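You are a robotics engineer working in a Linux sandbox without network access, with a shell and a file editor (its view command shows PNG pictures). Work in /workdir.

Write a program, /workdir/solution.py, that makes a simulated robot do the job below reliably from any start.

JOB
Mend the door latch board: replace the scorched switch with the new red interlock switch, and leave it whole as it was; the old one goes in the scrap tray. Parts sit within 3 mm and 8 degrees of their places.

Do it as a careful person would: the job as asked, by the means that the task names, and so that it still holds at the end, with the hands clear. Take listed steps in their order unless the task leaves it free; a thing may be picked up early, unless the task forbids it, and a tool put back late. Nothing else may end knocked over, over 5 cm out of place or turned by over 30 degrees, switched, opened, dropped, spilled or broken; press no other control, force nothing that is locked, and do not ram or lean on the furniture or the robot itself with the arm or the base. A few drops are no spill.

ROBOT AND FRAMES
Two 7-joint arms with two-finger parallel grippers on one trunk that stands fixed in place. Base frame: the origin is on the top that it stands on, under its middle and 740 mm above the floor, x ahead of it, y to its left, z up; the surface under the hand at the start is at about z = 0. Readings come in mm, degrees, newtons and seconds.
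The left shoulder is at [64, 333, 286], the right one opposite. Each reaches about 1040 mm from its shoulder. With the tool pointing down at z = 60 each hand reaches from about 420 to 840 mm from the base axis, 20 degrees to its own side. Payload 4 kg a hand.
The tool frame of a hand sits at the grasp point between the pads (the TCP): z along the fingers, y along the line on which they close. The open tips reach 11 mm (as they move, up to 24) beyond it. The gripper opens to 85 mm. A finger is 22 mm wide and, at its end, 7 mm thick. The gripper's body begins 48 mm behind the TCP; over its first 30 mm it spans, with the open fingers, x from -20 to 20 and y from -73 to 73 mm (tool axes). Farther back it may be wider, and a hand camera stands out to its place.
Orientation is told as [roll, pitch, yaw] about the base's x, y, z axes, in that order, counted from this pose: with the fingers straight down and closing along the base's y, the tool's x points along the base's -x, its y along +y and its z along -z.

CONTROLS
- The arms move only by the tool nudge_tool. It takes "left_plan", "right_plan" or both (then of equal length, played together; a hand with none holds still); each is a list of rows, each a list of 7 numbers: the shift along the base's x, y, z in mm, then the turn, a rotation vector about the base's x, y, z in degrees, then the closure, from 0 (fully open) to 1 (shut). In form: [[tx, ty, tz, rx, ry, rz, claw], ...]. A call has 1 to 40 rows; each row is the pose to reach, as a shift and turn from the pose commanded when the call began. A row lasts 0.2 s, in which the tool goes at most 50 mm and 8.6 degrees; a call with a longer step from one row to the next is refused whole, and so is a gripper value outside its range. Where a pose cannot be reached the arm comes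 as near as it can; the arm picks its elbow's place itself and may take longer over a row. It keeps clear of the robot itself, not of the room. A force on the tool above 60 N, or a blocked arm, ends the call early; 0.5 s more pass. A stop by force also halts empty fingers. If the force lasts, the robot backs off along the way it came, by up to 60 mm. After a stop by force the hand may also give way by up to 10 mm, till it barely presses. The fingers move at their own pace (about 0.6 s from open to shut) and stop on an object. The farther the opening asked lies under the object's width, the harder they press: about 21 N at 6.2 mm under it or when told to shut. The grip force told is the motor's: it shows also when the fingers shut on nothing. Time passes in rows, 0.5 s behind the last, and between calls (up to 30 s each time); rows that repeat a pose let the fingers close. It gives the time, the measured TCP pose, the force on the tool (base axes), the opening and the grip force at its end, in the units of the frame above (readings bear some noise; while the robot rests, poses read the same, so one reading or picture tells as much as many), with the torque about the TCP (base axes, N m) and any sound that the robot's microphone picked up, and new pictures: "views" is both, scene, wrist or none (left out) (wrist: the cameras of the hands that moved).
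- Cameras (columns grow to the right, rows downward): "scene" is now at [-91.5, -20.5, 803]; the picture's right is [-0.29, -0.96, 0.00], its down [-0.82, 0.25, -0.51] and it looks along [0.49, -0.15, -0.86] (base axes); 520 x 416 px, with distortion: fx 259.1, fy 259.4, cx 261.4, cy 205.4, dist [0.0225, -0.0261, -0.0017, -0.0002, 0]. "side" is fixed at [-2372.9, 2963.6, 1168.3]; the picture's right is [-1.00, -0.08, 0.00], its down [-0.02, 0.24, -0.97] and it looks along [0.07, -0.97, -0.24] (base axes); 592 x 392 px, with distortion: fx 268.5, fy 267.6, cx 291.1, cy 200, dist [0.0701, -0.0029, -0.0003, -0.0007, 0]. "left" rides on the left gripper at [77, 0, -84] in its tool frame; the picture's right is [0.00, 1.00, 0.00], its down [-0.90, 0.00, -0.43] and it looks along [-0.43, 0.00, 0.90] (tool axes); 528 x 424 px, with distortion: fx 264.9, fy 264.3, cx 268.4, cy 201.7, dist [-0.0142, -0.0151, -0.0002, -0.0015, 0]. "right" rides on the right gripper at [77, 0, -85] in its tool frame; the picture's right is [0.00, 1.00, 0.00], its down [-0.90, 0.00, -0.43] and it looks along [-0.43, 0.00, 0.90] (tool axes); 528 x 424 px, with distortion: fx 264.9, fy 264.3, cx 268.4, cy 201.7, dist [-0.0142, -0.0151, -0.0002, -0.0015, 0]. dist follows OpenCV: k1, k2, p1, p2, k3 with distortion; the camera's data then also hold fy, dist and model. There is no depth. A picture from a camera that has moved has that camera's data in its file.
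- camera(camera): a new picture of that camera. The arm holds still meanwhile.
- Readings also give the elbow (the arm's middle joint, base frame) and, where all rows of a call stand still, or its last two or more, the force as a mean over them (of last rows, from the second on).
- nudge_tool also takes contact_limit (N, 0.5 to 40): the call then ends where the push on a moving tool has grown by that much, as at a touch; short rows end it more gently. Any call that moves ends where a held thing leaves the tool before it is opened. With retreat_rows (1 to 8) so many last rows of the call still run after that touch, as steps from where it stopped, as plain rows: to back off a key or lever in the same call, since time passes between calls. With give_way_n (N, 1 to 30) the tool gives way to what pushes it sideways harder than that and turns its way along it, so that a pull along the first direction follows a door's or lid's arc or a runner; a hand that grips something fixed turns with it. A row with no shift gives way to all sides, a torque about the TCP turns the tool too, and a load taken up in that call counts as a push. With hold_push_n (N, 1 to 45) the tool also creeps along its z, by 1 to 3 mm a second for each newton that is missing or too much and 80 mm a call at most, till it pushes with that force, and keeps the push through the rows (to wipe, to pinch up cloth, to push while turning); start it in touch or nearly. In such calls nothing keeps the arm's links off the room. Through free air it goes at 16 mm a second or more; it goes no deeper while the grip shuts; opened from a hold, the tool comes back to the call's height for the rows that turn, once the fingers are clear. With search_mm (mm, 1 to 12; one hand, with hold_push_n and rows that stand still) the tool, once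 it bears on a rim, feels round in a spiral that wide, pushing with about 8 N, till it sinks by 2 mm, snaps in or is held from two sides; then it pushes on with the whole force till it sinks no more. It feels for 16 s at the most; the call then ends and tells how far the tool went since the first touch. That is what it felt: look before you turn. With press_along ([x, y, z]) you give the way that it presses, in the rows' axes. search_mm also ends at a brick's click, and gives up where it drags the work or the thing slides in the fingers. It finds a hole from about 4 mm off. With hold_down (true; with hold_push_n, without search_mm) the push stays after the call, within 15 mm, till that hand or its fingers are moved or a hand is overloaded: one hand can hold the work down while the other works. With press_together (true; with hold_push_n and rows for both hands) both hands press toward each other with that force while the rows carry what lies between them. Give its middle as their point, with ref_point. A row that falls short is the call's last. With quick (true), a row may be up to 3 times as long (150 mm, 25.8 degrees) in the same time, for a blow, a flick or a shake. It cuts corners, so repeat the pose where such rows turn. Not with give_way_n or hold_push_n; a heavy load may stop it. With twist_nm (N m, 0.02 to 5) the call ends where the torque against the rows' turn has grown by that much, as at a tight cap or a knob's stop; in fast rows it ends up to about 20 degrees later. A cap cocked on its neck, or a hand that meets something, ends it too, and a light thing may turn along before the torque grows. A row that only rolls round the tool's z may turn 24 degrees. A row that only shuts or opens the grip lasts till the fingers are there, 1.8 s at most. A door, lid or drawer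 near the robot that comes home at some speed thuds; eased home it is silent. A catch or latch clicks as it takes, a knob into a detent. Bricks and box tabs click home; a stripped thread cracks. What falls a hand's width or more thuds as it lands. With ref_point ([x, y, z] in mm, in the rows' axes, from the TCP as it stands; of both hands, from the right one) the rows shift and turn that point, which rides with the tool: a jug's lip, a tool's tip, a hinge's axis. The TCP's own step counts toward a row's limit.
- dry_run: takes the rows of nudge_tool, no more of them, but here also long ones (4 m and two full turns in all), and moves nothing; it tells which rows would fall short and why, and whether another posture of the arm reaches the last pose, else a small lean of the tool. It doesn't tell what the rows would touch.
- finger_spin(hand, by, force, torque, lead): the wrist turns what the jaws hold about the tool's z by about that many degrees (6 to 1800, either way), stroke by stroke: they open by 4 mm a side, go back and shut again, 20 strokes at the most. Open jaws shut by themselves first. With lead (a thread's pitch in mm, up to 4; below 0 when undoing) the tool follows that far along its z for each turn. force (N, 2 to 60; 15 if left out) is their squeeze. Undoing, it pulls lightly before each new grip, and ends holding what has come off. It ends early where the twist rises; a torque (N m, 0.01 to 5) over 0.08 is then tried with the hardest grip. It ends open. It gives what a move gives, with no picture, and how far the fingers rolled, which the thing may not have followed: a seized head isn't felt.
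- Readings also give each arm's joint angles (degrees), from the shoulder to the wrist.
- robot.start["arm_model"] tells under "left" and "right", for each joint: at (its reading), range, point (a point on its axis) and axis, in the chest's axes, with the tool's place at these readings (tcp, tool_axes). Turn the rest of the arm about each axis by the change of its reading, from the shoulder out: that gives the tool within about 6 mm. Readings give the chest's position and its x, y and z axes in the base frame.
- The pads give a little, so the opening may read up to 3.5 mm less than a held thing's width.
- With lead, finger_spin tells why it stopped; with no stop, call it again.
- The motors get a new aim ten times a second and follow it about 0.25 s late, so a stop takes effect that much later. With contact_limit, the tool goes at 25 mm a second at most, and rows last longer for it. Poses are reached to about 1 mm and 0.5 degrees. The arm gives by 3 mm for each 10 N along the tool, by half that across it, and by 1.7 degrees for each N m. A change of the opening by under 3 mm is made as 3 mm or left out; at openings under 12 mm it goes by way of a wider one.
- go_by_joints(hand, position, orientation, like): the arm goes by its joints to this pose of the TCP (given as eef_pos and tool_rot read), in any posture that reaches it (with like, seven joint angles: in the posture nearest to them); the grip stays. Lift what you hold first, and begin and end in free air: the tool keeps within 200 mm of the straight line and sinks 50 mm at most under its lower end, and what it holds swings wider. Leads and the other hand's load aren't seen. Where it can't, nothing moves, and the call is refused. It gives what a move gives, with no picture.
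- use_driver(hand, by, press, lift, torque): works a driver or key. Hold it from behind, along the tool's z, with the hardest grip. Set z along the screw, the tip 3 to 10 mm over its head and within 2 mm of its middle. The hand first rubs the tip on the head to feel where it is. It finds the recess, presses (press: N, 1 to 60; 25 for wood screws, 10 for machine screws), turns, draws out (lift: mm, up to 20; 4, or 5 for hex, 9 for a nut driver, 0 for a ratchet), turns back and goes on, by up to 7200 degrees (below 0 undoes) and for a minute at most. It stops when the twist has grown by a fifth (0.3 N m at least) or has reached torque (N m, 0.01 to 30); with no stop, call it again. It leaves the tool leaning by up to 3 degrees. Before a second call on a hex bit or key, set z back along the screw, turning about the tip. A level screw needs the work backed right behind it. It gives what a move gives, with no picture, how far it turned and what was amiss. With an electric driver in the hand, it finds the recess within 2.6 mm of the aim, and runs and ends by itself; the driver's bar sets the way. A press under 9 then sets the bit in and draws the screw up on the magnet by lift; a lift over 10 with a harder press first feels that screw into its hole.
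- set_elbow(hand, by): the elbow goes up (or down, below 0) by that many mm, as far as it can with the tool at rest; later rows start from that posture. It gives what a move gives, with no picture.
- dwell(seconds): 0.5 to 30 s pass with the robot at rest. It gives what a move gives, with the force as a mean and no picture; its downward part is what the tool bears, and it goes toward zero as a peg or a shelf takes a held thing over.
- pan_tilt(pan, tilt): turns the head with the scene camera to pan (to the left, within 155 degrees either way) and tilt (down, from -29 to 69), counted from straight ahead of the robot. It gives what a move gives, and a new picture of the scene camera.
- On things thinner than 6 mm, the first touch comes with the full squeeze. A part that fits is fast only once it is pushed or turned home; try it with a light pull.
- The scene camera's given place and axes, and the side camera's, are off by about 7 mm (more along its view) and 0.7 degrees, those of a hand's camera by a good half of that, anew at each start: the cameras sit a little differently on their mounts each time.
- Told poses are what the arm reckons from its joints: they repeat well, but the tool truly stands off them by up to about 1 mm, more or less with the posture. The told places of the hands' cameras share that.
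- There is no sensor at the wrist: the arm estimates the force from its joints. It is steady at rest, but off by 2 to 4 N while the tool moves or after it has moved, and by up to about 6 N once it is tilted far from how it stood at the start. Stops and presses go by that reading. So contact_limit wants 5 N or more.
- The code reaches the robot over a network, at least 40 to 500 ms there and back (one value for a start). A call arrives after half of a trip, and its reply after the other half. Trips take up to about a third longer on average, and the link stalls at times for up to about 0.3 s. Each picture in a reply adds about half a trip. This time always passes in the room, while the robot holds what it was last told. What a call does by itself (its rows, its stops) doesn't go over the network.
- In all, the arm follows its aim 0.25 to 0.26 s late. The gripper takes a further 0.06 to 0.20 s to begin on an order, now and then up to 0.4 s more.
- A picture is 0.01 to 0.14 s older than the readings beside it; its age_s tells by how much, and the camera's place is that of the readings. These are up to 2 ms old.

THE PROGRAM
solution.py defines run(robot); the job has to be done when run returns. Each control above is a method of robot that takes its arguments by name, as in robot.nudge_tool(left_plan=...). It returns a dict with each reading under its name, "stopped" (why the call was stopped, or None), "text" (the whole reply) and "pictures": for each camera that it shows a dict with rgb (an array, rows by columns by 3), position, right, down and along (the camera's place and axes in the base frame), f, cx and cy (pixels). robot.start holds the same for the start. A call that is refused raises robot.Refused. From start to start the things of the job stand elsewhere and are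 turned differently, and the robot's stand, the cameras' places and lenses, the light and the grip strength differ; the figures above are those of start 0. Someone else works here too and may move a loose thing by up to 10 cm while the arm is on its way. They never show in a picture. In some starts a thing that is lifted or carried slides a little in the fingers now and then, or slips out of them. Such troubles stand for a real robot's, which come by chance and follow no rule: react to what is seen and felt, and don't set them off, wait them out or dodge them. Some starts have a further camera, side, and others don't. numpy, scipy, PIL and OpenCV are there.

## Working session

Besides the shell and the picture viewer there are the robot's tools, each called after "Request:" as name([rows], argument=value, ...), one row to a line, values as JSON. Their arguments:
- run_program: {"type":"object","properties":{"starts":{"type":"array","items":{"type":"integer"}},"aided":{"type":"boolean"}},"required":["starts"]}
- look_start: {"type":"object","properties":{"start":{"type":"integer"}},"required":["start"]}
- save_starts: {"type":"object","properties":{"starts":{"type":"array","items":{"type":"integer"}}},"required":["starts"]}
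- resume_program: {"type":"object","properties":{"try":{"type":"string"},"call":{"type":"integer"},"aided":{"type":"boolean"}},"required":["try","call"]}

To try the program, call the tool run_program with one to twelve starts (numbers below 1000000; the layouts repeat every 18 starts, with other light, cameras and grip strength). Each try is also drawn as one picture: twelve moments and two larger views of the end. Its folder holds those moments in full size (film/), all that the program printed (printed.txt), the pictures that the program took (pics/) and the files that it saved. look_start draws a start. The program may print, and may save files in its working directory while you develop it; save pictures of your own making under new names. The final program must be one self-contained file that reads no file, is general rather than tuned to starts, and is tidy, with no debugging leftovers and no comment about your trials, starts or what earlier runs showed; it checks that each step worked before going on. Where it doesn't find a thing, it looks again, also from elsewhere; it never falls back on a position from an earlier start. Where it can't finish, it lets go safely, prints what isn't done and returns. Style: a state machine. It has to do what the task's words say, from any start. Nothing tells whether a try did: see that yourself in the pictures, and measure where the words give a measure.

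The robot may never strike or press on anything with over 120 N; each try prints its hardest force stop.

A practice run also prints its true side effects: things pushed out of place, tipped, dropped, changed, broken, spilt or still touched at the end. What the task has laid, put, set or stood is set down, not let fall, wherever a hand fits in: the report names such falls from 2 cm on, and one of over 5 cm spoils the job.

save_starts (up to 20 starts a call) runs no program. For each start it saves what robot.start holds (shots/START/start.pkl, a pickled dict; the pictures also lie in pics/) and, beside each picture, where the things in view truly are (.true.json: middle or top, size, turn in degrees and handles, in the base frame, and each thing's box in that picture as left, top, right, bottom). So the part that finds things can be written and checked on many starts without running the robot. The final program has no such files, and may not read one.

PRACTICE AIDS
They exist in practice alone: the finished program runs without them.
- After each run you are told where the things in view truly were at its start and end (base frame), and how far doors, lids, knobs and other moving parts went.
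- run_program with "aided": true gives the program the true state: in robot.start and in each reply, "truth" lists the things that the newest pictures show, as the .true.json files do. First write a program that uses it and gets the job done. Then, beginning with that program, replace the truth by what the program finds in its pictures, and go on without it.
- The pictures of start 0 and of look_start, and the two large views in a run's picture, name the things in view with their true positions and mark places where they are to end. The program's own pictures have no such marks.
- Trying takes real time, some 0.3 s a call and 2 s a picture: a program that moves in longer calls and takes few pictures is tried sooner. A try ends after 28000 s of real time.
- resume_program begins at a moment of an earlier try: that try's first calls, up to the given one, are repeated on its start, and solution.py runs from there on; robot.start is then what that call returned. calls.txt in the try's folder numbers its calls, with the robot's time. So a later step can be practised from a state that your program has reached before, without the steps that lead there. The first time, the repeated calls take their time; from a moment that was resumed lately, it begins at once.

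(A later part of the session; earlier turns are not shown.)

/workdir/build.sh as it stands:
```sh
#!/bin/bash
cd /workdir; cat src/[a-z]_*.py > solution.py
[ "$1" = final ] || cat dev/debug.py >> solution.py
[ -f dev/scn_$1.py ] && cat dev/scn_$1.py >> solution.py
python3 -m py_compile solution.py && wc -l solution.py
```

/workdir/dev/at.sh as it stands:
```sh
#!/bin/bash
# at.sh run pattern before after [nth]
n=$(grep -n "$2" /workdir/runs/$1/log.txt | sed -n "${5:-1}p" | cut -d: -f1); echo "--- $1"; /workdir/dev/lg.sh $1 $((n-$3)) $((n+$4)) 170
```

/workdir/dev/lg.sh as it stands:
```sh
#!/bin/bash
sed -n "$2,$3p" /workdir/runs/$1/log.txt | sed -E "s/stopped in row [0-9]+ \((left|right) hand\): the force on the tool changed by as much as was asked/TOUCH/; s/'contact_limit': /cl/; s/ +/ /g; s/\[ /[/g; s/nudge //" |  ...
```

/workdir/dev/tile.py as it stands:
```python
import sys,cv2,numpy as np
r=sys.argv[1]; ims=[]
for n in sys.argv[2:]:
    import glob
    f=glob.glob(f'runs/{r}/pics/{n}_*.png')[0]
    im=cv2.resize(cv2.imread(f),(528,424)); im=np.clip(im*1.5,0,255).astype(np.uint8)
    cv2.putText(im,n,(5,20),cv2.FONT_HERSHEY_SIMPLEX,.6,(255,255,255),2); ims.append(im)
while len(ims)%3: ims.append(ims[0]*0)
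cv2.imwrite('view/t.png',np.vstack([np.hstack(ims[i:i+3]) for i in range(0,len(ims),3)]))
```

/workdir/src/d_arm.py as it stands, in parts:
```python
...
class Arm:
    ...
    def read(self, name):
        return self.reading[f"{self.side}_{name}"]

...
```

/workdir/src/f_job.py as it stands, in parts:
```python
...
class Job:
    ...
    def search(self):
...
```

```bash
cd /workdir && python3 dev/tile.py 056_start98 092 094 101 112 115 123 125 146 157 2>&1; ls runs/056_start98/pics/*.png | sed -n 20,34p; cat runs/056_start98/pics/115_left.json
```

```text
runs/056_start98/pics/069_left.png
runs/056_start98/pics/073_left.png
runs/056_start98/pics/075_left.png
runs/056_start98/pics/082_left.png
runs/056_start98/pics/089_left.png
runs/056_start98/pics/092_left.png
runs/056_start98/pics/094_left.png
runs/056_start98/pics/101_left.png
runs/056_start98/pics/108_left.png
runs/056_start98/pics/112_left.png
runs/056_start98/pics/115_left.png
runs/056_start98/pics/123_left.png
runs/056_start98/pics/125_left.png
runs/056_start98/pics/132_left.png
runs/056_start98/pics/138_left.png
{"position": [349.6, 189.1, 115.1], "right": [-0.1735, -0.9849, 0.0013], "down": [-0.7828, 0.1387, 0.6067], "along": [-0.5976, 0.1042, -0.7949], "f": 264.9, "cx": 268.4, "cy": 201.7, "fy": 264.3, "dist": [-0.0142, -0.0151, -0.0002, -0.0015, 0], "model": "radial", "age_s": 0.033}
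```

View /workdir/view/t.png

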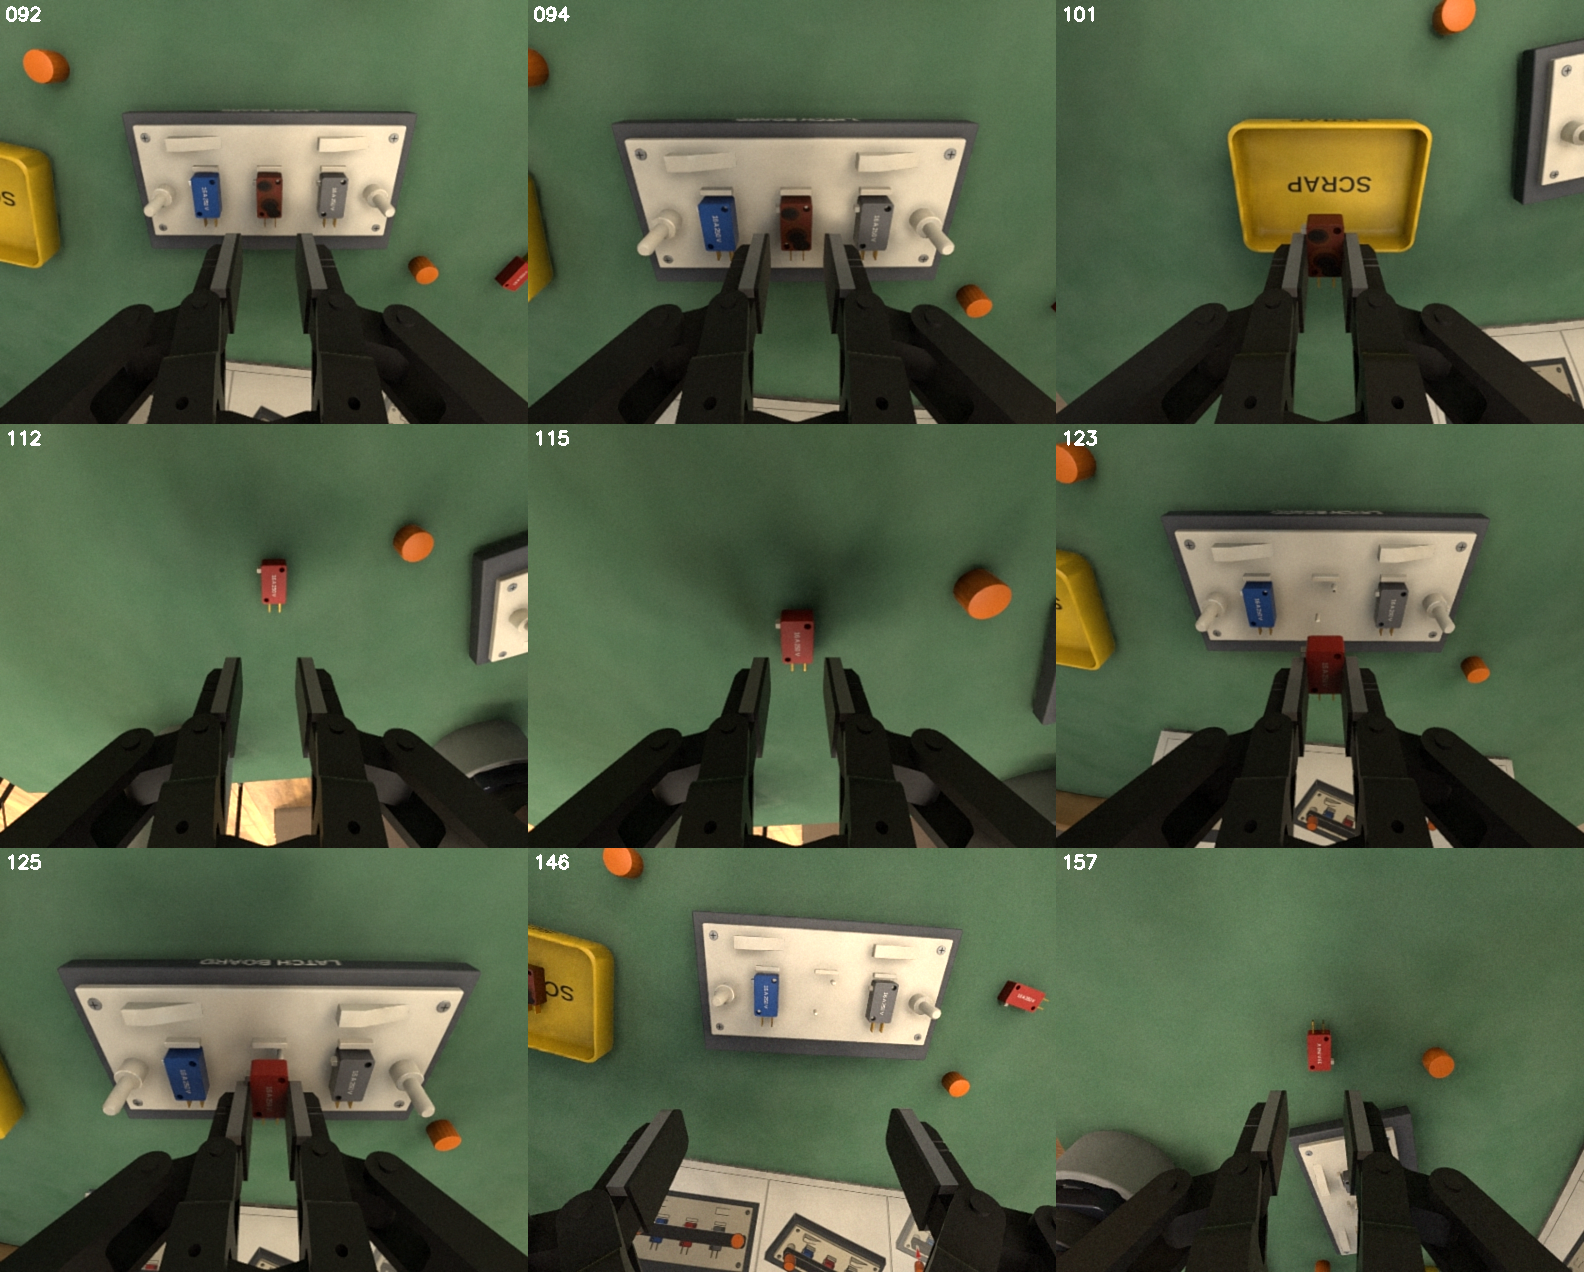

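```bash
cd /workdir && ./build.sh && ls dev
```

```text
1931 solution.py
at.sh
base.py
cal.py
cal2.py
cam0.py
debug.py
ed.py
ex.py
exall.py
final_034.py
final_039.py
final_056.py
kin0.py
last.py
lg.sh
lib0.py
m0.pkl
m1.pkl
mc.py
mont.py
off.py
probe_head.py
scn_drag.py
scn_drop.py
scn_edge.py
scn_gallery.py
scn_upset.py
show.py
slides.py
src_v1
src_v2a
src_v2b
stats.py
sum.py
t1.py
t10.py
t11.py
t12.py
t13.py
t14.py
t15.py
t16.py
t17.py
t18.py
t2.py
t3.py
t4.py
t5.py
t6.py
t7.py
t8.py
t9.py
tab.py
tail_survey.py
tile.py
truth.py
vv.py
x0.npy
```

Request:
run_program(starts=[97,98], aided=true)

```text
start 97: the program ran to its end; ended at 369 s after 203 calls; force stops 0; side effects: none; picture: runs/057_start97/film.png
truly, at the start (base frame, mm): latch board middle [365.0, -272.0, 24.0], turned -56.0 degrees; grey monitor switch middle [347.0, -237.0, 24.0], turned -56.0 degrees; red interlock switch middle [180.0, -230.0, 5.0], turned -8.0 degrees; blue sensing switch middle [392.0, -303.0, 24.0], turned -56.0 degrees; keeper bar middle [365.0, -272.0, 34.0], turned -56.0 degrees; retainer cap middle [327.0, -216.0, 47.0], turned -56.0 degrees; retainer cap middle [404.0, -328.0, 47.0], turned -56.0 degrees; scorched switch middle [369.0, -270.0, 24.0], turned -56.0 degrees; scrap top [511.0, -387.0, 4.0], turned -45.0 degrees; leaflet middle [481.0, -50.0, 133.0], turned -57.0 degrees; scrap tray middle [511.0, -387.0, 12.0], turned -45.0 degrees
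truly, at the end (base frame, mm): latch board middle [365.0, -272.0, 24.0], turned -56.0 degrees; grey monitor switch middle [347.0, -237.0, 24.0], turned -56.0 degrees; red interlock switch middle [370.0, -270.0, 24.0], turned -56.0 degrees; blue sensing switch middle [392.0, -303.0, 24.0], turned -56.0 degrees; keeper bar middle [365.0, -272.0, 34.0], turned -56.0 degrees; retainer cap middle [327.0, -215.0, 47.0], turned -57.0 degrees; retainer cap middle [404.0, -328.0, 47.0], turned -56.0 degrees; scorched switch middle [516.0, -383.0, 9.0], turned -45.0 degrees; scrap top [511.0, -387.0, 4.0], turned -45.0 degrees; leaflet middle [481.0, -50.0, 133.0], turned -57.0 degrees; scrap tray middle [511.0, -387.0, 12.0], turned -45.0 degrees
REMOVE_BAR: the keeper bar slipped out of the fingers
The latch board is mended.

start 98: the program ran to its end; ended at 380 s after 194 calls; force stops 0; side effects: none; picture: runs/057_start98/film.png
truly, at the start (base frame, mm): latch board middle [230.0, -22.0, 24.0], turned -76.0 degrees; red interlock switch middle [256.0, 206.0, 5.0], turned 81.0 degrees; blue sensing switch middle [243.0, -62.0, 24.0], turned -76.0 degrees; keeper bar middle [230.0, -22.0, 34.0], turned -76.0 degrees; retainer cap middle [246.0, -89.0, 47.0], turned -76.0 degrees; scorched switch middle [234.0, -23.0, 24.0], turned -76.0 degrees; leaflet middle [523.0, 63.0, 133.0], turned -86.0 degrees; scrap tray middle [287.0, -235.0, 12.0], turned -90.0 degrees
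truly, at the end (base frame, mm): latch board middle [230.0, -22.0, 24.0], turned -76.0 degrees; grey monitor switch middle [225.0, 16.0, 24.0], turned -76.0 degrees; red interlock switch middle [234.0, -23.0, 24.0], turned -76.0 degrees; blue sensing switch middle [243.0, -62.0, 24.0], turned -76.0 degrees; keeper bar middle [230.0, -23.0, 34.0], turned -76.0 degrees; retainer cap middle [214.0, 44.0, 47.0], turned -77.0 degrees; retainer cap middle [246.0, -89.0, 47.0], turned -76.0 degrees; scorched switch middle [290.0, -237.0, 9.0], turned -90.0 degrees; scrap top [287.0, -235.0, 4.0], turned -90.0 degrees; scrap tray middle [287.0, -235.0, 12.0], turned -90.0 degrees; leaflet middle [523.0, 63.0, 133.0], turned -86.0 degrees
FIT_BAR: the keeper bar slipped out of the fingers
The latch board is mended.
```

```bash
cd /workdir && dev/at.sh 057_start98 "== fit_switch" 0 32; cat dev/slides.py | head -40
```

```text
--- 057_start98
== fit_switch t=181.5 cpu=29
 #87 l n=20 d=[-5.6 399.8 -0.1] -> [284.5 164.9 99.6] [-0.2 -10.6 147.8] F=[0.8 0.3 -0.5] o=28.0 el=668 
 #88 l n=3 d=[-29.2 44.9 0.1] -> [255. 209.6 100.2] [-0.2 -12. 170. ] F=[0.5 2.2 -0.7] o=28.0 el=678 
 #89 l n=4 d=[0. 0. 0.] -> [255.9 209. 99.9] [-0.2 -12. 169.9] F=[0. 2.3 -0.3] o=25.3 el=678 
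 look v025 left [255.9 209. 99.9] y169.9 t-12.0
 fit SWITCH [258.6 204.53 0. ] y80.3 t-0.0 d=[2.93 -4.71 0. ] dy=0.30 sup=0.78
 #91 l n=2 d=[3. -4.7 -52.1] -> [258.8 206.3 47.1] [0.1 -12.2 170.4] F=[0.4 2.3 0.3] o=25.3 el=648 
 look v026 left [258.8 206.3 47.1] y170.4 t-12.2
 fit SWITCH [259.14 204.29 0. ] y80.0 t-0.0 d=[0.54 -0.23 0. ] dy=-0.30 sup=0.85
 #93 l n=7 d=[0.5 -0.8 -19.7] {cl7.0} -> [259.2 204.1 27.7] [0.2 -12.2 169.7] F=[0.4 1.7 0. ] o=25.3 el=635 
 #94 l n=4 d=[0. 0. 0.] -> [259.1 204.2 27.9] [0.2 -12.1 169.8] F=[0.4 1.3 0.1] o=16.0 el=635 
 #95 l n=3 d=[0. 0. 6.] {cl35.0} -> [259.1 204.6 34.3] [0.2 -12.1 169.7] F=[1.1 0.8 -2. ] o=16.0 el=640 
 #96 l n=7 d=[0. 0. 66.1] -> [258.8 204.5 100.2] [0.2 -12.1 169.7] F=[0.9 0.8 -2. ] o=16.0 el=677 
 #97 l n=20 d=[-23.8 -215.4 -0.1] -> [234.5 -11.6 99.4] [-0.3 -12.1 21.2] F=[0.6 0.4 -1.6] o=16.0 el=656 
 #98 l n=1 d=[-5.7 -11.1 0.2] -> [229.7 -22.3 99.8] [0. -11.9 13.5] F=[1.7 0.4 -0.8] o=16.0 el=656 
 look v027 left [229.7 -22.3 99.8] y13.5 t-11.9
 fit BOARD [224.9 -23.2 0. ] y-76.3 t-0.0 d=[-0.02 0.15 0. ] dy=0.08 sup=0.87
 fit SWITCH [229.26 -22.19 71.9 ] y-76.5 t-0.0 d=[-0.37 0.13 0. ] dy=0.00 sup=0.90
 #100 l n=15 d=[0.2 0. -42. ] {cl7.0} -> [229.2 -22.1 58.4] [-0.1 -11.9 13.6] F=[-0.4 0. 0. ] o=16.0 el=636 
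 look v028 left [229.2 -22.1 58.4] y13.6 t-11.9
 fit SWITCH [229.29 -22.31 30.5 ] y-76.4 t-0.1 d=[0.52 -0.27 0. ] dy=0.00 sup=0.99
 fit BOARD [225. -23.33 0. ] y-76.3 t-0.0 d=[0.1 -0.12 0. ] dy=-0.02 sup=0.92
 #102 l n=1 d=[-0.4 0.1 0. ] -> [229.5 -22.4 58.6] [-0.1 -11.9 13.6] F=[-0.4 -0.1 0.1] o=16.0 el=636 
 #103 l n=18 d=[-0.1 0.1 -17.2] {cl7.0} -> [230.2 -22.3 46.6] [-0.1 -12.2 13.7] F=[1.1 0.4 0.5] o=16.0 el=630 TOUCH; the commanded pose now lies on the row's line, as far
 #104 l n=4 d=[0. 0. 0.] -> [229.5 -22.7 46.5] [-0.1 -12.2 13.7] F=[0.2 0.3 0.1] o=28.0 el=629 
 #105 l n=6 d=[0. 0. 53.4] -> [229.6 -22.3 100.1] [-0.2 -12.2 13.8] F=[-0.3 0.6 -2.3] o=28.0 el=656 
 look v029 left [229.6 -22.3 100.1] y13.8 t-12.2
 fit BOARD [225.26 -23.48 0. ] y-76.2 t-0.0 d=[0.26 -0.16 0. ] dy=0.14 sup=0.91
 fit SWITCH [230.82 -22.18 19. ] y-76.0 t-0.0 d=[1.19 0.23 0. ] dy=0.19 sup=0.81
== fit_bar t=219.1 cpu=29
 #107 l n=11 d=[-120.6 -120.5 -0. ] -> [108.5 -142.3 99.4] [0.2 0.2 90.3] F=[1.6 0.9 -1.4] o=28.0 el=627 
 #108 l n=4 d=[0. 0. 0.] -> [108.6 -142.4 99.9] [0.2 0.3 90.2] F=[1.4 1.4 -1.4] o=25.3 el=627 
 look v030 left [108.6 -142.4 99.9] y90.2 t0.3
import sys,glob,re,numpy as np
for d in sorted(sum([glob.glob(f'runs/{r}_start*') for r in sys.argv[1:]],[]),key=lambda x:int(x.split('start')[1])):
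    out=[];st='';prev=''
    L=open(d+'/log.txt').read().split('\n')
    for i,l in enumerate(L):
        if l.startswith('=='): st=l.split()[1]
        m=re.match(r"\s+fit \['(\w+)'\] \[(.*?)\] y(\S+) t(\S+) d=\[(.*?)\] dy=(\S+) sup=(\S+)",l)
        if m and m[1] in('CAP','BAR','SWITCH'):
            p=np.array(m[2].split(),float);dd=np.array(m[5].split(),float)
            inhand=p[2]>45 or (m[1]=='SWITCH' and p[2]>22); laid=st.startswith('remove')
            if (inhand or laid) and np.linalg.norm(dd)>1.7: out.append(f"{st}@{i}:{m[1]} d={dd} t{m[4]} s{m[7]}")
    if out: print(d[5:],' ; '.join(out[:5]))
```

```bash
cd /workdir && python3 - <<'E'
import pickle
d=pickle.load(open('runs/057_start98/v028.pkl','rb'))
for t in d['truth']: print(t)
print(d['hold'],d['things'])
E
ls -d runs/0[3-5]*_start* | wc -l; for d in runs/0[3-5]*_start*; do [ -f $d/log.txt ] && echo -n "$(basename $d) "; done
```

```text
{'name': 'latch board', 'centre': [230.0, -22.0, 24.0], 'size': [180.0, 100.0, 48.0], 'yaw': -76.0, 'tilt': 0, 'foot_top_z': [0.0, 48.0]}
{'name': 'grey monitor switch', 'centre': [225.0, 16.0, 24.0], 'size': [19.0, 36.0, 10.0], 'yaw': -76.0, 'tilt': 0, 'foot_top_z': [19.0, 29.0]}
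{'name': 'red interlock switch', 'centre': [233.0, -23.0, 36.0], 'size': [19.0, 36.0, 10.0], 'yaw': -76.0, 'tilt': 1, 'foot_top_z': [31.0, 41.0]}
{'name': 'blue sensing switch', 'centre': [243.0, -62.0, 24.0], 'size': [19.0, 36.0, 10.0], 'yaw': -76.0, 'tilt': 0, 'foot_top_z': [19.0, 29.0]}
{'name': 'retainer cap', 'centre': [273.0, 119.0, 8.0], 'size': [18.0, 18.0, 15.0], 'yaw': -90.0, 'tilt': 0, 'foot_top_z': [0.0, 15.0]}
{'name': 'retainer cap', 'centre': [186.0, -168.0, 8.0], 'size': [18.0, 18.0, 15.0], 'yaw': -91.0, 'tilt': 0, 'foot_top_z': [0.0, 15.0]}
{'name': 'scrap tray', 'centre': [287.0, -235.0, 12.0], 'size': [120.0, 90.0, 24.0], 'yaw': -90.0, 'tilt': 0, 'foot_top_z': [0.0, 24.0]}
{'name': 'leaflet', 'centre': [523.0, 63.0, 133.0], 'size': [420.0, 193.0, 265.0], 'yaw': -86.0, 'tilt': 0, 'foot_top_z': [0.0, 265.0]}
('red interlock switch', array([ 6.14652985,  0.20850787, 27.21740612]), array([[ 2.41405023e-17, -9.78147601e-01, -2.07911691e-01],
       [-1.00000000e+00,  6.52933339e-17, -2.48687286e-18],
       [-1.22999434e-17,  2.07911691e-01, -9.78147601e-01]])) {'leaflet0': (array([429.6775,  56.2325,   0.    ]), array([[ 0.10452846,  0.9945219 ,  0.        ],
       [-0.9945219 ,  0.10452846,  0.        ],
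       [ 0.        ,  0.        ,  1.        ]])), 'latch board1': (array([224.90468553, -23.20192069,   0.        ]), array([[ 0.23730199,  0.97143593,  0.        ],
       [-0.97143593,  0.23730199,  0.        ],
       [ 0.        ,  0.        ,  1.        ]])), 'scrap tray2': (array([ 285.23944281, -234.85662982,    0.        ]), array([[-0.00286226, -0.9999959 ,  0.        ],
       [ 0.9999959 , -0.00286226,  0.        ],
       [ 0.        ,  0.        ,  1.        ]])), 'retainer cap3': (array([272.75657905, 119.62895214,   0.        ]), array([[-3.47941076e-16,  1.00000000e+00,  0.00000000e+00],
       [-1.00000000e+00, -1.77422100e-16,  0.00000000e+00],
       [ 0.00000000e+00,  0.00000000e+00,  1.00000000e+00]])), 'retainer cap4': (array([ 186.52884874, -167.09117862,    0.        ]), array([[-1.59096370e-16,  1.00000000e+00,  0.00000000e+00],
       [-1.00000000e+00, -2.62681588e-16,  0.00000000e+00],
       [ 0.00000000e+00,  0.00000000e+00,  1.00000000e+00]])), 'keeper bar5': (array([ 1.09252857e+02, -1.42903047e+02,  1.42108547e-14]), array([[ 0.00143558,  0.99999897,  0.        ],
       [-0.99999897,  0.00143558,  0.        ],
       [ 0.        ,  0.        ,  1.        ]])), 'red interlock switch6': (array([259.14020893, 204.29312904,   0.        ]), array([[ 0.17364815, -0.98480776,  0.        ],
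       [ 0.98480776,  0.17364815,  0.        ],
       [ 0.        ,  0.        ,  1.        ]])), 'scorched switch7': (array([ 286.73944281, -236.35662982,    4.        ]), array([[ 2.22044605e-16, -1.00000000e+00,  0.00000000e+00],
       [ 1.00000000e+00,  2.22044605e-16,  0.00000000e+00],
       [ 0.00000000e+00,  0.00000000e+00,  1.00000000e+00]]))}
118
030_start10 030_start11 030_start12 030_start14 030_start7 030_start9 031_start31 031_start32 031_start33 031_start34 031_start35 031_start36 031_start37 031_start38 031_start39 031_start40 031_start41 031_start42 032_start13 032_start15 032_start16 032_start17 032_start3 032_start4 032_start7 032_start9 033_start11 033_start13 033_start3 033_start8 035_start45 035_start47 035_start51 036_start55 036_start56 036_start57 036_start58 036_start59 036_start60 036_start61 036_start62 036_start63 036_start64 036_start65 036_start66 037_start19 037_start37 037_start55 037_start7 038_start11 038_start15 038_start2 055_start79 055_start80 055_start87 057_start97 057_start98 
```

```bash
cd /workdir && cat > dev/t19.py <<'E'
import glob,re,numpy as np
rx=re.compile(r"\s+fit (\w+) \[(.*?)\] y(\S+) t(\S+) d=\[(.*?)\] dy=(\S+) sup=(\S+)")
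rows=[]
for d in sorted(glob.glob('runs/0[3-5]*_start*')):
    try: L=open(d+'/log.txt').read().split('\n')
    except: continue
    for i,l in enumerate(L):
        if l.startswith('== fit_switch'):
            j=i+1
            while j<len(L) and not L[j].startswith('=='): j+=1
            B=L[i:j]
            fits=[rx.match(x) for x in B]; fits=[m for m in fits if m]
            sw=[m for m in fits if m[1]=='SWITCH']; bd=[m for m in fits if m[1]=='BOARD']
            looks=[re.search(r"y(\S+) t(\S+)$",x) for x in B if ' look ' in x]
            hand=[m for m in sw if float(m[2].split()[2])>25]
            if len(hand)<2 or len(bd)<2: continue
            yaw=float(bd[1][3]); ay=np.array([-np.sin(np.radians(yaw)),np.cos(np.radians(yaw)),0]); ax=np.array([ay[1],-ay[0],0])
            v=lambda m,k=5:np.array(m[k].split(),float)
            rel=(float(looks[-1][1])-yaw+180)%360-180
            last=sw[-1]; seated=abs(v(last,2)[2]-19)<.01
            feel=any('search_mm' in x for x in B); bad=any(x.startswith('!!') for x in B)
            print(f"{d[5:]:13s} rel={rel:5.0f} tilt={float(looks[-1][2]):4.0f} hold dy={v(hand[0])@ay:5.2f},{v(hand[1])@ay:5.2f} board dy={v(bd[1])@ay:5.2f} "+(f"seated d=({v(last)@ax:5.2f},{v(last)@ay:5.2f}) bd={v(bd[-1])@ay:5.2f}" if seated else ""),"FEEL" if feel else "","BAD" if bad else "")
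E
python3 dev/t19.py | sort -t= -k2,2n
```

```text
030_start10   rel=  -90 tilt=   0 hold dy=-0.89, 0.15 board dy=-0.05 seated d=( 0.45,-0.31) bd=-0.46  
030_start14   rel=  -90 tilt= -12 hold dy=-0.06, 0.18 board dy=-0.00 seated d=( 0.20,-0.22) bd= 0.20  
031_start31   rel=  -90 tilt=   0 hold dy= 0.50, 0.22 board dy=-0.03 seated d=( 0.07,-0.56) bd= 0.08  
031_start33   rel=  -90 tilt=   0 hold dy=-0.49,-0.16 board dy= 0.68 seated d=( 0.46,-0.13) bd=-0.43 FEEL 
031_start35   rel=  -90 tilt=  -0 hold dy=-1.31, 0.09 board dy= 0.02 seated d=(-0.10, 0.08) bd=-0.12  
031_start36   rel=  -90 tilt=   0 hold dy=-0.45, 0.40 board dy=-0.10 seated d=( 0.28,-0.18) bd=-0.05  
031_start39   rel=  -90 tilt=  -0 hold dy=-0.64,-0.23 board dy=-0.18 seated d=( 0.11,-0.04) bd= 0.05  
032_start15   rel=  -90 tilt=  -0 hold dy=-1.46, 0.50 board dy=-0.10 seated d=( 0.05,-0.09) bd=-0.24  
032_start17   rel=  -90 tilt=   0 hold dy=-0.38, 0.05 board dy=-0.06 seated d=( 0.40,-0.13) bd=-0.09 FEEL 
032_start9    rel=  -90 tilt=  -0 hold dy= 0.23, 0.17 board dy= 0.06 seated d=( 0.65, 0.28) bd=-0.24 FEEL 
033_start11   rel=  -90 tilt=  -0 hold dy=-1.19, 0.53 board dy=-0.05 seated d=( 0.07, 0.03) bd= 0.10  
033_start13   rel=  -90 tilt=   0 hold dy=-0.39,-0.34 board dy=-0.21 seated d=(-0.13,-0.39) bd= 0.37  
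033_start3    rel=  -90 tilt=  -0 hold dy= 0.71,-0.04 board dy=-0.18 seated d=(-0.12, 0.14) bd= 0.08  
033_start8    rel=  -90 tilt=   0 hold dy=-0.40, 0.53 board dy=-0.12 seated d=( 0.01,-0.05) bd=-0.03  
035_start45   rel=  -90 tilt=  -0 hold dy=-1.48, 0.98 board dy= 0.16 seated d=( 0.09,-0.17) bd=-0.22 FEEL 
035_start47   rel=  -90 tilt=  -0 hold dy=-0.16, 0.88 board dy= 0.02 seated d=( 0.03, 0.22) bd= 0.06  
035_start51   rel=  -90 tilt=   0 hold dy=-1.95, 1.00 board dy=-0.24 seated d=( 0.16,-0.56) bd=-0.19 FEEL 
036_start57   rel=  -90 tilt=   0 hold dy=-1.19, 0.22 board dy=-0.20 seated d=( 0.08,-0.06) bd=-0.05 FEEL 
036_start60   rel=  -90 tilt=   0 hold dy=-1.50, 0.74 board dy= 0.05 seated d=(-0.30, 0.11) bd= 0.18  
036_start63   rel=  -90 tilt=  -0 hold dy=-1.61, 0.36 board dy= 0.30 seated d=( 0.27,-0.29) bd= 0.13  
036_start64   rel=  -90 tilt=   0 hold dy=-0.41,-0.40 board dy=-0.10 seated d=(-0.03,-0.16) bd= 0.28  
036_start65   rel=  -90 tilt=   0 hold dy=-0.36, 0.05 board dy= 0.23 seated d=( 0.25, 0.11) bd=-0.14  
038_start15   rel=  -90 tilt=  12 hold dy= 1.32, 0.18 board dy=-0.18 seated d=( 0.35,-0.41) bd=-0.38  
055_start87   rel=  -90 tilt=   0 hold dy=-1.67, 0.76 board dy=-0.29 seated d=(-0.14, 0.01) bd= 0.24  
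030_start11   rel=   90 tilt=  -0 hold dy= 0.53, 0.09 board dy=-0.29 seated d=( 0.02, 0.23) bd= 0.32  
030_start12   rel=   90 tilt=   0 hold dy= 0.24,-0.42 board dy=-0.05 seated d=( 0.08, 0.65) bd=-0.07  
031_start32   rel=   90 tilt=   0 hold dy=-2.41,-0.37 board dy= 0.47 seated d=( 0.10, 0.48) bd=-0.07  
031_start34   rel=   90 tilt=   0 hold dy= 1.89, 0.03 board dy= 0.00 seated d=( 0.18, 0.11) bd= 0.30  
031_start37   rel=   90 tilt=   0 hold dy=-0.62,-0.49 board dy=-0.10 seated d=( 0.25, 0.92) bd= 0.26  
031_start38   rel=   90 tilt=  -0 hold dy=-0.55, 0.02 board dy=-0.23 seated d=(-0.09, 0.17) bd= 0.24  
031_start40   rel=   90 tilt=  -0 hold dy=-0.27, 0.11 board dy=-0.19 seated d=( 0.31, 0.27) bd=-0.07  
031_start41   rel=   90 tilt=   0 hold dy=-0.47,-0.54 board dy=-0.34 seated d=( 0.07, 0.44) bd= 0.12  
031_start42   rel=   90 tilt=  -0 hold dy=-1.80, 0.60 board dy= 0.40 seated d=(-0.02, 0.30) bd=-0.44  
032_start16   rel=   90 tilt=   0 hold dy= 0.40,-0.30 board dy= 0.03 seated d=( 0.26, 0.87) bd=-0.12  
032_start3    rel=   90 tilt=   0 hold dy= 0.28,-0.33 board dy=-0.37 seated d=( 0.17, 0.56) bd= 0.04  
032_start4    rel=   90 tilt=   0 hold dy=-0.69,-0.00 board dy= 0.16 seated d=( 0.48, 0.36) bd=-0.03  
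032_start7    rel=   90 tilt=  12 hold dy= 0.16,-0.00 board dy= 0.28 seated d=( 0.02, 0.47) bd=-0.23  
036_start56   rel=   90 tilt=   0 hold dy= 2.21,-0.29 board dy= 0.14 seated d=( 0.00, 0.44) bd=-0.09  
036_start58   rel=   90 tilt=   0 hold dy= 0.55,-0.82 board dy=-0.24 seated d=( 0.31, 0.31) bd= 0.03  
036_start59   rel=   90 tilt=   0 hold dy=-0.93,-0.73 board dy= 0.00 seated d=( 0.00, 0.67) bd= 0.15  
036_start61   rel=   90 tilt=   0 hold dy=-0.46, 0.61 board dy= 0.38 seated d=( 0.08, 0.68) bd=-0.42  
036_start62   rel=   90 tilt= -12 hold dy= 0.60,-0.10 board dy=-0.34 seated d=( 0.28, 1.74) bd= 0.31  
036_start66   rel=   90 tilt=   0 hold dy=-0.14,-0.30 board dy= 0.17 seated d=(-0.10, 0.55) bd=-0.36  
037_start19   rel=   90 tilt=   0 hold dy=-1.12,-0.21 board dy= 0.12 seated d=(-0.32, 0.47) bd=-0.07  
037_start37   rel=   90 tilt=  -0 hold dy=-0.92,-0.19 board dy= 0.29 seated d=( 0.19, 0.97) bd= 0.16  
037_start55   rel=   90 tilt=   0 hold dy= 0.38,-0.37 board dy=-0.29 seated d=( 0.08, 0.48) bd= 0.35  
037_start7    rel=   90 tilt=  12 hold dy=-0.29,-0.08 board dy= 0.10 seated d=( 0.24, 0.65) bd=-0.01  
038_start11   rel=   90 tilt=  -0 hold dy=-0.29,-0.46 board dy=-0.37 seated d=(-0.10, 0.22) bd= 0.32  
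038_start2    rel=   90 tilt=  -0 hold dy= 2.34,-0.55 board dy=-0.36 seated d=(-0.08, 0.45) bd= 0.12  
055_start79   rel=   90 tilt=   0 hold dy= 0.40,-0.41 board dy=-0.25 seated d=( 0.12, 0.34) bd= 0.22  
055_start80   rel=   90 tilt= -12 hold dy= 1.02,-0.87 board dy=-0.33 seated d=( 0.24, 1.19) bd= 0.29  
057_start97   rel=   90 tilt=   0 hold dy= 0.02,-0.66 board dy=-0.05 seated d=( 0.11, 0.23) bd=-0.16  
057_start98   rel=   90 tilt= -12 hold dy=-0.33, 0.44 board dy= 0.07 seated d=( 0.06, 1.21) bd= 0.21  
```

```bash
cd /workdir && cat > dev/t20.py <<'E'
import glob,pickle,numpy as np
for d in sorted(glob.glob('runs/0[2-5]*_start*')):
    fs=sorted(glob.glob(d+'/v*.pkl'))
    if not fs: continue
    prev=[]
    for f in fs:
        try: x=pickle.load(open(f,'rb'))
        except: continue
        if not x.get('truth'): continue
        for t in x['truth']:
            if t['name'] in('retainer cap','keeper bar','red interlock switch') and t['centre'][2]<9 and t['tilt']==0:
                key=(t['name'],tuple(t['centre'][:2]),t['yaw'])
                if not any(k[0]==key[0] and np.hypot(*np.subtract(k[1],key[1]))<4 for k,_ in prev): prev.append((key,f[-8:-4]))
    caps=[p for p in prev if p[0][0]=='retainer cap']; bars=[p for p in prev if p[0][0]=='keeper bar']
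    sol=open(d+'/solution.py').read()
    if (len(caps)==3 or len(bars)==2) and 'slipped' not in open(d+'/printed.txt').read(): print(d[5:],[(k[1],k[2],v) for k,v in (caps if len(caps)==3 else bars)],len(caps))
E
python3 dev/t20.py | tail -30
```

```text
022_start0 [((230.0, -191.0), -30.0, 'v012'), ((673.0, -363.0), -11.0, 'v045'), ((400.0, -406.0), -60.0, 'v053')] 3
022_start2 [((151.0, 110.0), -120.0, 'v020'), ((-28.0, 170.0), 0.0, 'v024')] 2
```

Request:
run_program(starts=[92,94,103], aided=true)

```text
start 92: the program ran to its end; ended at 347 s after 169 calls; force stops 0; side effects: none; picture: runs/058_start92/film.png
truly, at the start (base frame, mm): latch board middle [251.0, 51.0, 24.0], turned -114.0 degrees; grey monitor switch middle [270.0, 85.0, 24.0], turned -114.0 degrees; red interlock switch middle [216.0, 221.0, 5.0], turned 73.0 degrees; keeper bar middle [251.0, 51.0, 34.0], turned -114.0 degrees; retainer cap middle [278.0, 113.0, 47.0], turned -114.0 degrees; scrap top [237.0, -185.0, 4.0], turned -90.0 degrees; leaflet middle [477.0, 53.0, 133.0], turned -81.0 degrees; scrap tray middle [237.0, -185.0, 12.0], turned -90.0 degrees
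truly, at the end (base frame, mm): latch board middle [251.0, 51.0, 24.0], turned -114.0 degrees; grey monitor switch middle [270.0, 85.0, 24.0], turned -114.0 degrees; red interlock switch middle [254.0, 48.0, 24.0], turned -114.0 degrees; blue sensing switch middle [238.0, 12.0, 24.0], turned -114.0 degrees; keeper bar middle [251.0, 51.0, 34.0], turned -114.0 degrees; retainer cap middle [278.0, 113.0, 47.0], turned -113.0 degrees; retainer cap middle [223.0, -11.0, 47.0], turned -114.0 degrees; scorched switch middle [248.0, -185.0, 9.0], turned -90.0 degrees; scrap top [237.0, -185.0, 4.0], turned -90.0 degrees; leaflet middle [477.0, 53.0, 133.0], turned -81.0 degrees; scrap tray middle [237.0, -185.0, 12.0], turned -90.0 degrees
The latch board is mended.

start 94: the program ran to its end; ended at 421 s after 222 calls; force stops 0; side effects: none; picture: runs/058_start94/film.png
truly, at the start (base frame, mm): latch board middle [305.0, -338.0, 24.0], turned 7.0 degrees; grey monitor switch middle [266.0, -338.0, 24.0], turned 7.0 degrees; red interlock switch middle [371.0, -205.0, 5.0], turned 54.0 degrees; blue sensing switch middle [345.0, -329.0, 24.0], turned 7.0 degrees; keeper bar middle [305.0, -338.0, 34.0], turned 7.0 degrees; retainer cap middle [237.0, -346.0, 47.0], turned 7.0 degrees; retainer cap middle [373.0, -330.0, 47.0], turned 7.0 degrees; scorched switch middle [306.0, -333.0, 24.0], turned 7.0 degrees; scrap top [511.0, -387.0, 4.0], turned -45.0 degrees; leaflet middle [529.0, -47.0, 133.0], turned -45.0 degrees; scrap tray middle [511.0, -387.0, 12.0], turned -45.0 degrees
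truly, at the end (base frame, mm): latch board middle [305.0, -338.0, 24.0], turned 6.0 degrees; grey monitor switch middle [266.0, -338.0, 24.0], turned 6.0 degrees; red interlock switch middle [306.0, -334.0, 24.0], turned 7.0 degrees; blue sensing switch middle [346.0, -329.0, 24.0], turned 6.0 degrees; keeper bar middle [305.0, -338.0, 34.0], turned 6.0 degrees; retainer cap middle [237.0, -345.0, 47.0], turned 7.0 degrees; retainer cap middle [373.0, -330.0, 47.0], turned 49.0 degrees; scorched switch middle [510.0, -382.0, 9.0], turned 15.0 degrees; scrap top [511.0, -388.0, 4.0], turned -45.0 degrees; scrap tray middle [511.0, -388.0, 12.0], turned -45.0 degrees; leaflet middle [529.0, -47.0, 133.0], turned -45.0 degrees
FIT_CAP: the retainer cap is not where it was
The latch board is mended.

start 103: the program ran to its end; ended at 295 s after 172 calls; force stops 0; side effects: none; picture: runs/058_start103/film.png
truly, at the start (base frame, mm): latch board middle [28.0, 164.0, 24.0], turned -49.0 degrees; grey monitor switch middle [6.0, 196.0, 24.0], turned -49.0 degrees; red interlock switch middle [187.0, 351.0, 5.0], turned -26.0 degrees; blue sensing switch middle [58.0, 135.0, 24.0], turned -49.0 degrees; keeper bar middle [28.0, 164.0, 34.0], turned -49.0 degrees; retainer cap middle [-17.0, 215.0, 47.0], turned -49.0 degrees; retainer cap middle [72.0, 112.0, 47.0], turned -49.0 degrees; scorched switch middle [32.0, 166.0, 24.0], turned -49.0 degrees; scrap top [238.0, 36.0, 4.0], turned -23.0 degrees; leaflet middle [487.0, 220.0, 133.0], turned -97.0 degrees; scrap tray middle [238.0, 36.0, 12.0], turned -23.0 degrees
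truly, at the end (base frame, mm): latch board middle [28.0, 164.0, 24.0], turned -49.0 degrees; grey monitor switch middle [6.0, 196.0, 24.0], turned -49.0 degrees; red interlock switch middle [32.0, 166.0, 24.0], turned -49.0 degrees; blue sensing switch middle [58.0, 135.0, 24.0], turned -49.0 degrees; keeper bar middle [28.0, 164.0, 34.0], turned -50.0 degrees; retainer cap middle [-17.0, 215.0, 47.0], turned -49.0 degrees; retainer cap middle [72.0, 112.0, 47.0], turned -49.0 degrees; scorched switch middle [244.0, 39.0, 9.0], turned -54.0 degrees; scrap top [238.0, 36.0, 4.0], turned -23.0 degrees; scrap tray middle [238.0, 36.0, 12.0], turned -23.0 degrees
The latch board is mended.
```

```bash
cd /workdir && python3 - <<'E'
import glob,pickle,numpy as np
for d in ['runs/058_start92','runs/058_start94','runs/058_start103']:
    print(d); last=set()
    for f in sorted(glob.glob(d+'/v*.pkl')):
        x=pickle.load(open(f,'rb'))
        for t in x['truth'] or []:
            if t['name'] in('retainer cap','keeper bar','red interlock switch') and t['centre'][2]<9:
                k=(t['name'][:3],tuple(np.round(np.array(t['centre'][:2])/5)),round(t['yaw']/4))
                if k not in last: last.add(k); print('  ',f[-8:-4],t['name'],t['centre'],t['yaw'],t['tilt'])
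E
dev/at.sh 058_start94 "!!" 22 34
```

```text
runs/058_start92
   v001 red interlock switch [216.0, 221.0, 5.0] 73.0 0
   v012 retainer cap [182.0, 150.0, 8.0] -120.0 0
   v016 retainer cap [183.0, -71.0, 8.0] -120.0 0
   v020 keeper bar [91.0, 152.0, 5.0] -120.0 0
runs/058_start94
   v001 red interlock switch [371.0, -205.0, 5.0] 54.0 0
   v012 retainer cap [272.0, -217.0, 8.0] 0.0 0
   v020 retainer cap [391.0, -430.0, 8.0] 0.0 0
   v024 keeper bar [264.0, -476.0, 5.0] 0.0 0
   v045 retainer cap [328.0, -452.0, 8.0] -4.0 0
runs/058_start103
   v001 red interlock switch [187.0, 351.0, 5.0] -26.0 0
   v012 retainer cap [187.0, 147.0, 8.0] -60.0 0
   v016 retainer cap [232.0, 213.0, 8.0] -60.0 0
   v020 keeper bar [249.0, -95.0, 5.0] -30.0 0
--- 058_start94
 #166 l n=17 d=[0. 0. -8.] {cl24.0} -> [235.5 -344.6 66.9] [0. 0. 156.1] F=[-0.9 4.9 13.1] o=17.7 el=444 ['heard: snap']
 #167 l n=1 d=[0. 0. 6.7] {cl40.0} -> [235.5 -344.6 67. ] [0. 0.1 156. ] F=[0.6 -1.8 2.5] o=17.7 el=444 
 #168 l n=4 d=[0. 0. 0.] -> [235.5 -344.6 67.1] [0. 0.1 156. ] F=[1.2 -1.4 1.4] o=29.6 el=445 
 #169 l n=4 d=[0. 0. 33.] -> [236.2 -344.4 100.4] [0. 0.1 156. ] F=[2.3 -1.1 -0.5] o=29.6 el=455 
 look v043 left [236.2 -344.4 100.4] y156.0 t0.1
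 fit BOARD [304.53 -341.67 0. ] y6.2 t-0.0 d=[-0.03 -0.14 0. ] dy=0.04 sup=0.94
 fit CAP [236.64 -344.61 40. ] y6.2 t-0.0 d=[0.19 -0.07 0. ] dy=0.00 sup=0.86
== fit_cap t=324.5 cpu=20
 #171 l n=18 d=[78.2 496.8 299.9] -> [314.4 152.4 399.7] [0.4 0.1 -163.1] F=[1.5 -2.3 0.8] o=29.6 el=707 
 #172 go_by l n=1 d=[0 0 0] -> [426.3 71.9 804.2] [67.3 36.4 -138.9] F=[1.9 0.5 -0.9] o=29.6 el=698 
 #173 go_by l n=1 d=[0 0 0] -> [125.6 282.3 1224.6] [151. 21.1 -92. ] F=[2.7 -3.8 -2. ] o=29.6 el=668 
 #174 go_by r n=1 d=[0 0 0] -> [426.2 -72.2 803.6] [46.1 64. -96. ] F=[2.2 -2.1 4.8] o=28.1 el=697 
 #175 go_by r n=1 d=[0 0 0] -> [315.6 -148.8 424.1] [0.1 0. -125.4] F=[0.8 -0.5 -0.2] o=28.1 el=707 
 #176 r n=12 d=[74.2 -280.9 -324.1] -> [390.3 -429.7 100.8] [0.1 0. -120.1] F=[0.4 0.1 1.2] o=28.1 el=670 
 #177 r n=4 d=[0. 0. 0.] -> [390.3 -429.8 100.8] [0. 0. -120.1] F=[0.3 0.1 1.2] o=28.1 el=670 
 look v044 right [390.3 -429.8 100.8] y-120.1 t0.0
 fit CAP [389.79 -429.89 -0. ] y0.0 t-0.0 d=[0.01 -0.21 0. ] dy=0.00 sup=0.89
 #179 r n=2 d=[-0.3 -0.2 -53. ] -> [389.8 -429.7 47.3] [-0.2 -0.1 -120. ] F=[-0.9 0.2 0.3] o=28.1 el=644 
 look v045 right [389.8 -429.7 47.3] y-120.0 t-0.1
 fit CAP [389.79 -429.89 -0. ] y0.0 t-0.0 d=[0. 0. 0.] dy=0.00 sup=0.00
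 spot ['CAP'] 0.31 [406.29 -449.39 -0. ] y0.0 t-0.0
 fit CAP [389.79 -429.89 -0. ] y0.0 t-0.0 d=[0. 0. 0.] dy=0.00 sup=0.00
!! the retainer cap is not where it was
== recover t=346.7 cpu=20
 #181 r n=4 d=[0. 0. 0.] -> [389.8 -429.6 47.5] [-0.2 -0.1 -120. ] F=[-0.9 0.2 0.4] o=32.0 el=644 
 #182 r n=6 d=[0. 0. 52.6] -> [390.3 -429.8 100.4] [-0.2 0. -120. ] F=[1.1 -0.1 -0.3] o=32.0 el=670 
== search t=350.3 cpu=20
 #183 r n=8 d=[-0.2 -0.1 129.9] -> [389.4 -430.1 230.8] [0.3 0. -62. ] F=[0.1 0.1 0.3] o=32.0 el=700 
 look v046 right [389.4 -430.1 230.8] y-62.0 t0.0
 spot ['CAP'] 1.00 [326.79 -452.39 0. ] y0.0 t-0.0
== examine t=352.7 cpu=20
 #185 r n=4 d=[0. 0. 0.] -> [389.4 -430. 230.4] [0.3 0. -61.6] F=[0.8 -0.7 0.6] o=85.3 el=700 
 #186 r n=5 d=[-78.4 19.8 -148.3] -> [311.1 -409.9 82.3] [-0.1 0. -69.7] F=[1.4 -1.6 1.4] o=85.3 el=682 
 look v047 right [311.1 -409.9 82.3] y-69.7 t0.0
 #188 r n=12 d=[57.9 -26.6 -0.1] -> [369.2 -436.6 81.8] [-0.1 -0.3 -159.8] F=[-0.1 0.8 2.2] o=85.3 el=660 
 look v048 right [369.2 -436.6 81.8] y-159.8 t-0.3
 #190 r n=12 d=[-26.6 -57.9 0.1] -> [342.5 -494.8 82.5] [-0.2 0. 110.5] F=[1.5 0. 1.9] o=85.3 el=635 
 #191 go_by r n=1 d=[0 0 0] -> [343. -494.2 82.9] [-0.1 -0.1 110.3] F=[-1.3 -0.2 0.7] o=85.3 el=668 
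 look v049 right [343. -494.2 82.9] y110.3 t-0.1
 #193 r n=12 d=[-58.4 26.2 -0.9] -> [284.5 -467.8 81.6] [-0.1 0. 20.4] F=[1. 0.1 0.5] o=85.3 el=678 
 look v050 right [284.5 -467.8 81.6] y20.4 t0.0
 EXAM v050 retainer cap c=[327.2 -451. 7.5] up=[0. -0. 1.] LOOSE sup=0.85 truth c=[328.0, -452.0, 8.0] tilt=0 err=1.4
== fit_cap t=370.1 cpu=22
 #195 r n=7 d=[42.7 17. 18.1] -> [326.8 -451.3 99.5] [0.1 0.3 71.5] F=[0.4 0.7 0.6] o=85.3 el=682 
 #196 r n=4 d=[0. 0. 0.] -> [326.8 -451.3 99.4] [0.1 0.3 71.5] F=[0.3 0.6 0.6] o=27.6 el=682 
 look v051 right [326.8 -451.3 99.4] y71.5 t0.3
 fit CAP [327.45 -450.51 0. ] y-48.4 t-0.0 d=[0.23 0.45 0. ] dy=0.00 sup=0.84
 #198 r n=2 d=[0.4 0.6 -52.3] -> [326.9 -451.2 46.9] [0. -0.1 71.6] F=[-0.5 -0.6 1.6] o=27.6 el=656 
 look v052 right [326.9 -451.2 46.9] y71.6 t-0.1
 fit CAP [327.06 -451.17 0. ] y-48.4 t-0.0 d=[-0.4 -0.67 0. ] dy=0.00 sup=0.75
 #200 r n=7 d=[-0.2 -0.5 -19.8] {cl7.0} -> [326.7 -451.2 26.9] [0. -0.1 71.6] F=[-0.2 0.3 2.7] o=27.6 el=643 
 #201 r n=4 d=[0. 0. 0.] -> [326.6 -451.1 26.8] [0. -0.1 71.6] F=[0.6 -0.2 2.5] o=17.7 el=642 
 #202 r n=4 d=[0. 0. 6.] {cl35.0} -> [326.3 -451. 32.6] [0. -0.1 71.6] F=[1.3 -1.5 -0.3] o=17.7 el=647 
 #203 r n=7 d=[0. 0. 66.8] -> [326.7 -451.6 99.8] [-0.1 -0.1 71.6] F=[0. -0.5 0. ] o=17.7 el=682 
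 #204 r n=8 d=[44.8 121.4 0.1] -> [371.6 -329.6 99.7] [-0.2 -0.1 126.2] F=[-0.1 -1.2 0.7] o=17.7 el=679 
 look v053 right [371.6 -329.6 99.7] y126.2 t-0.1
 fit BOARD [304.9 -341.98 0. ] y6.5 t-0.0 d=[0.37 -0.32 0. ] dy=0.30 sup=0.91
```

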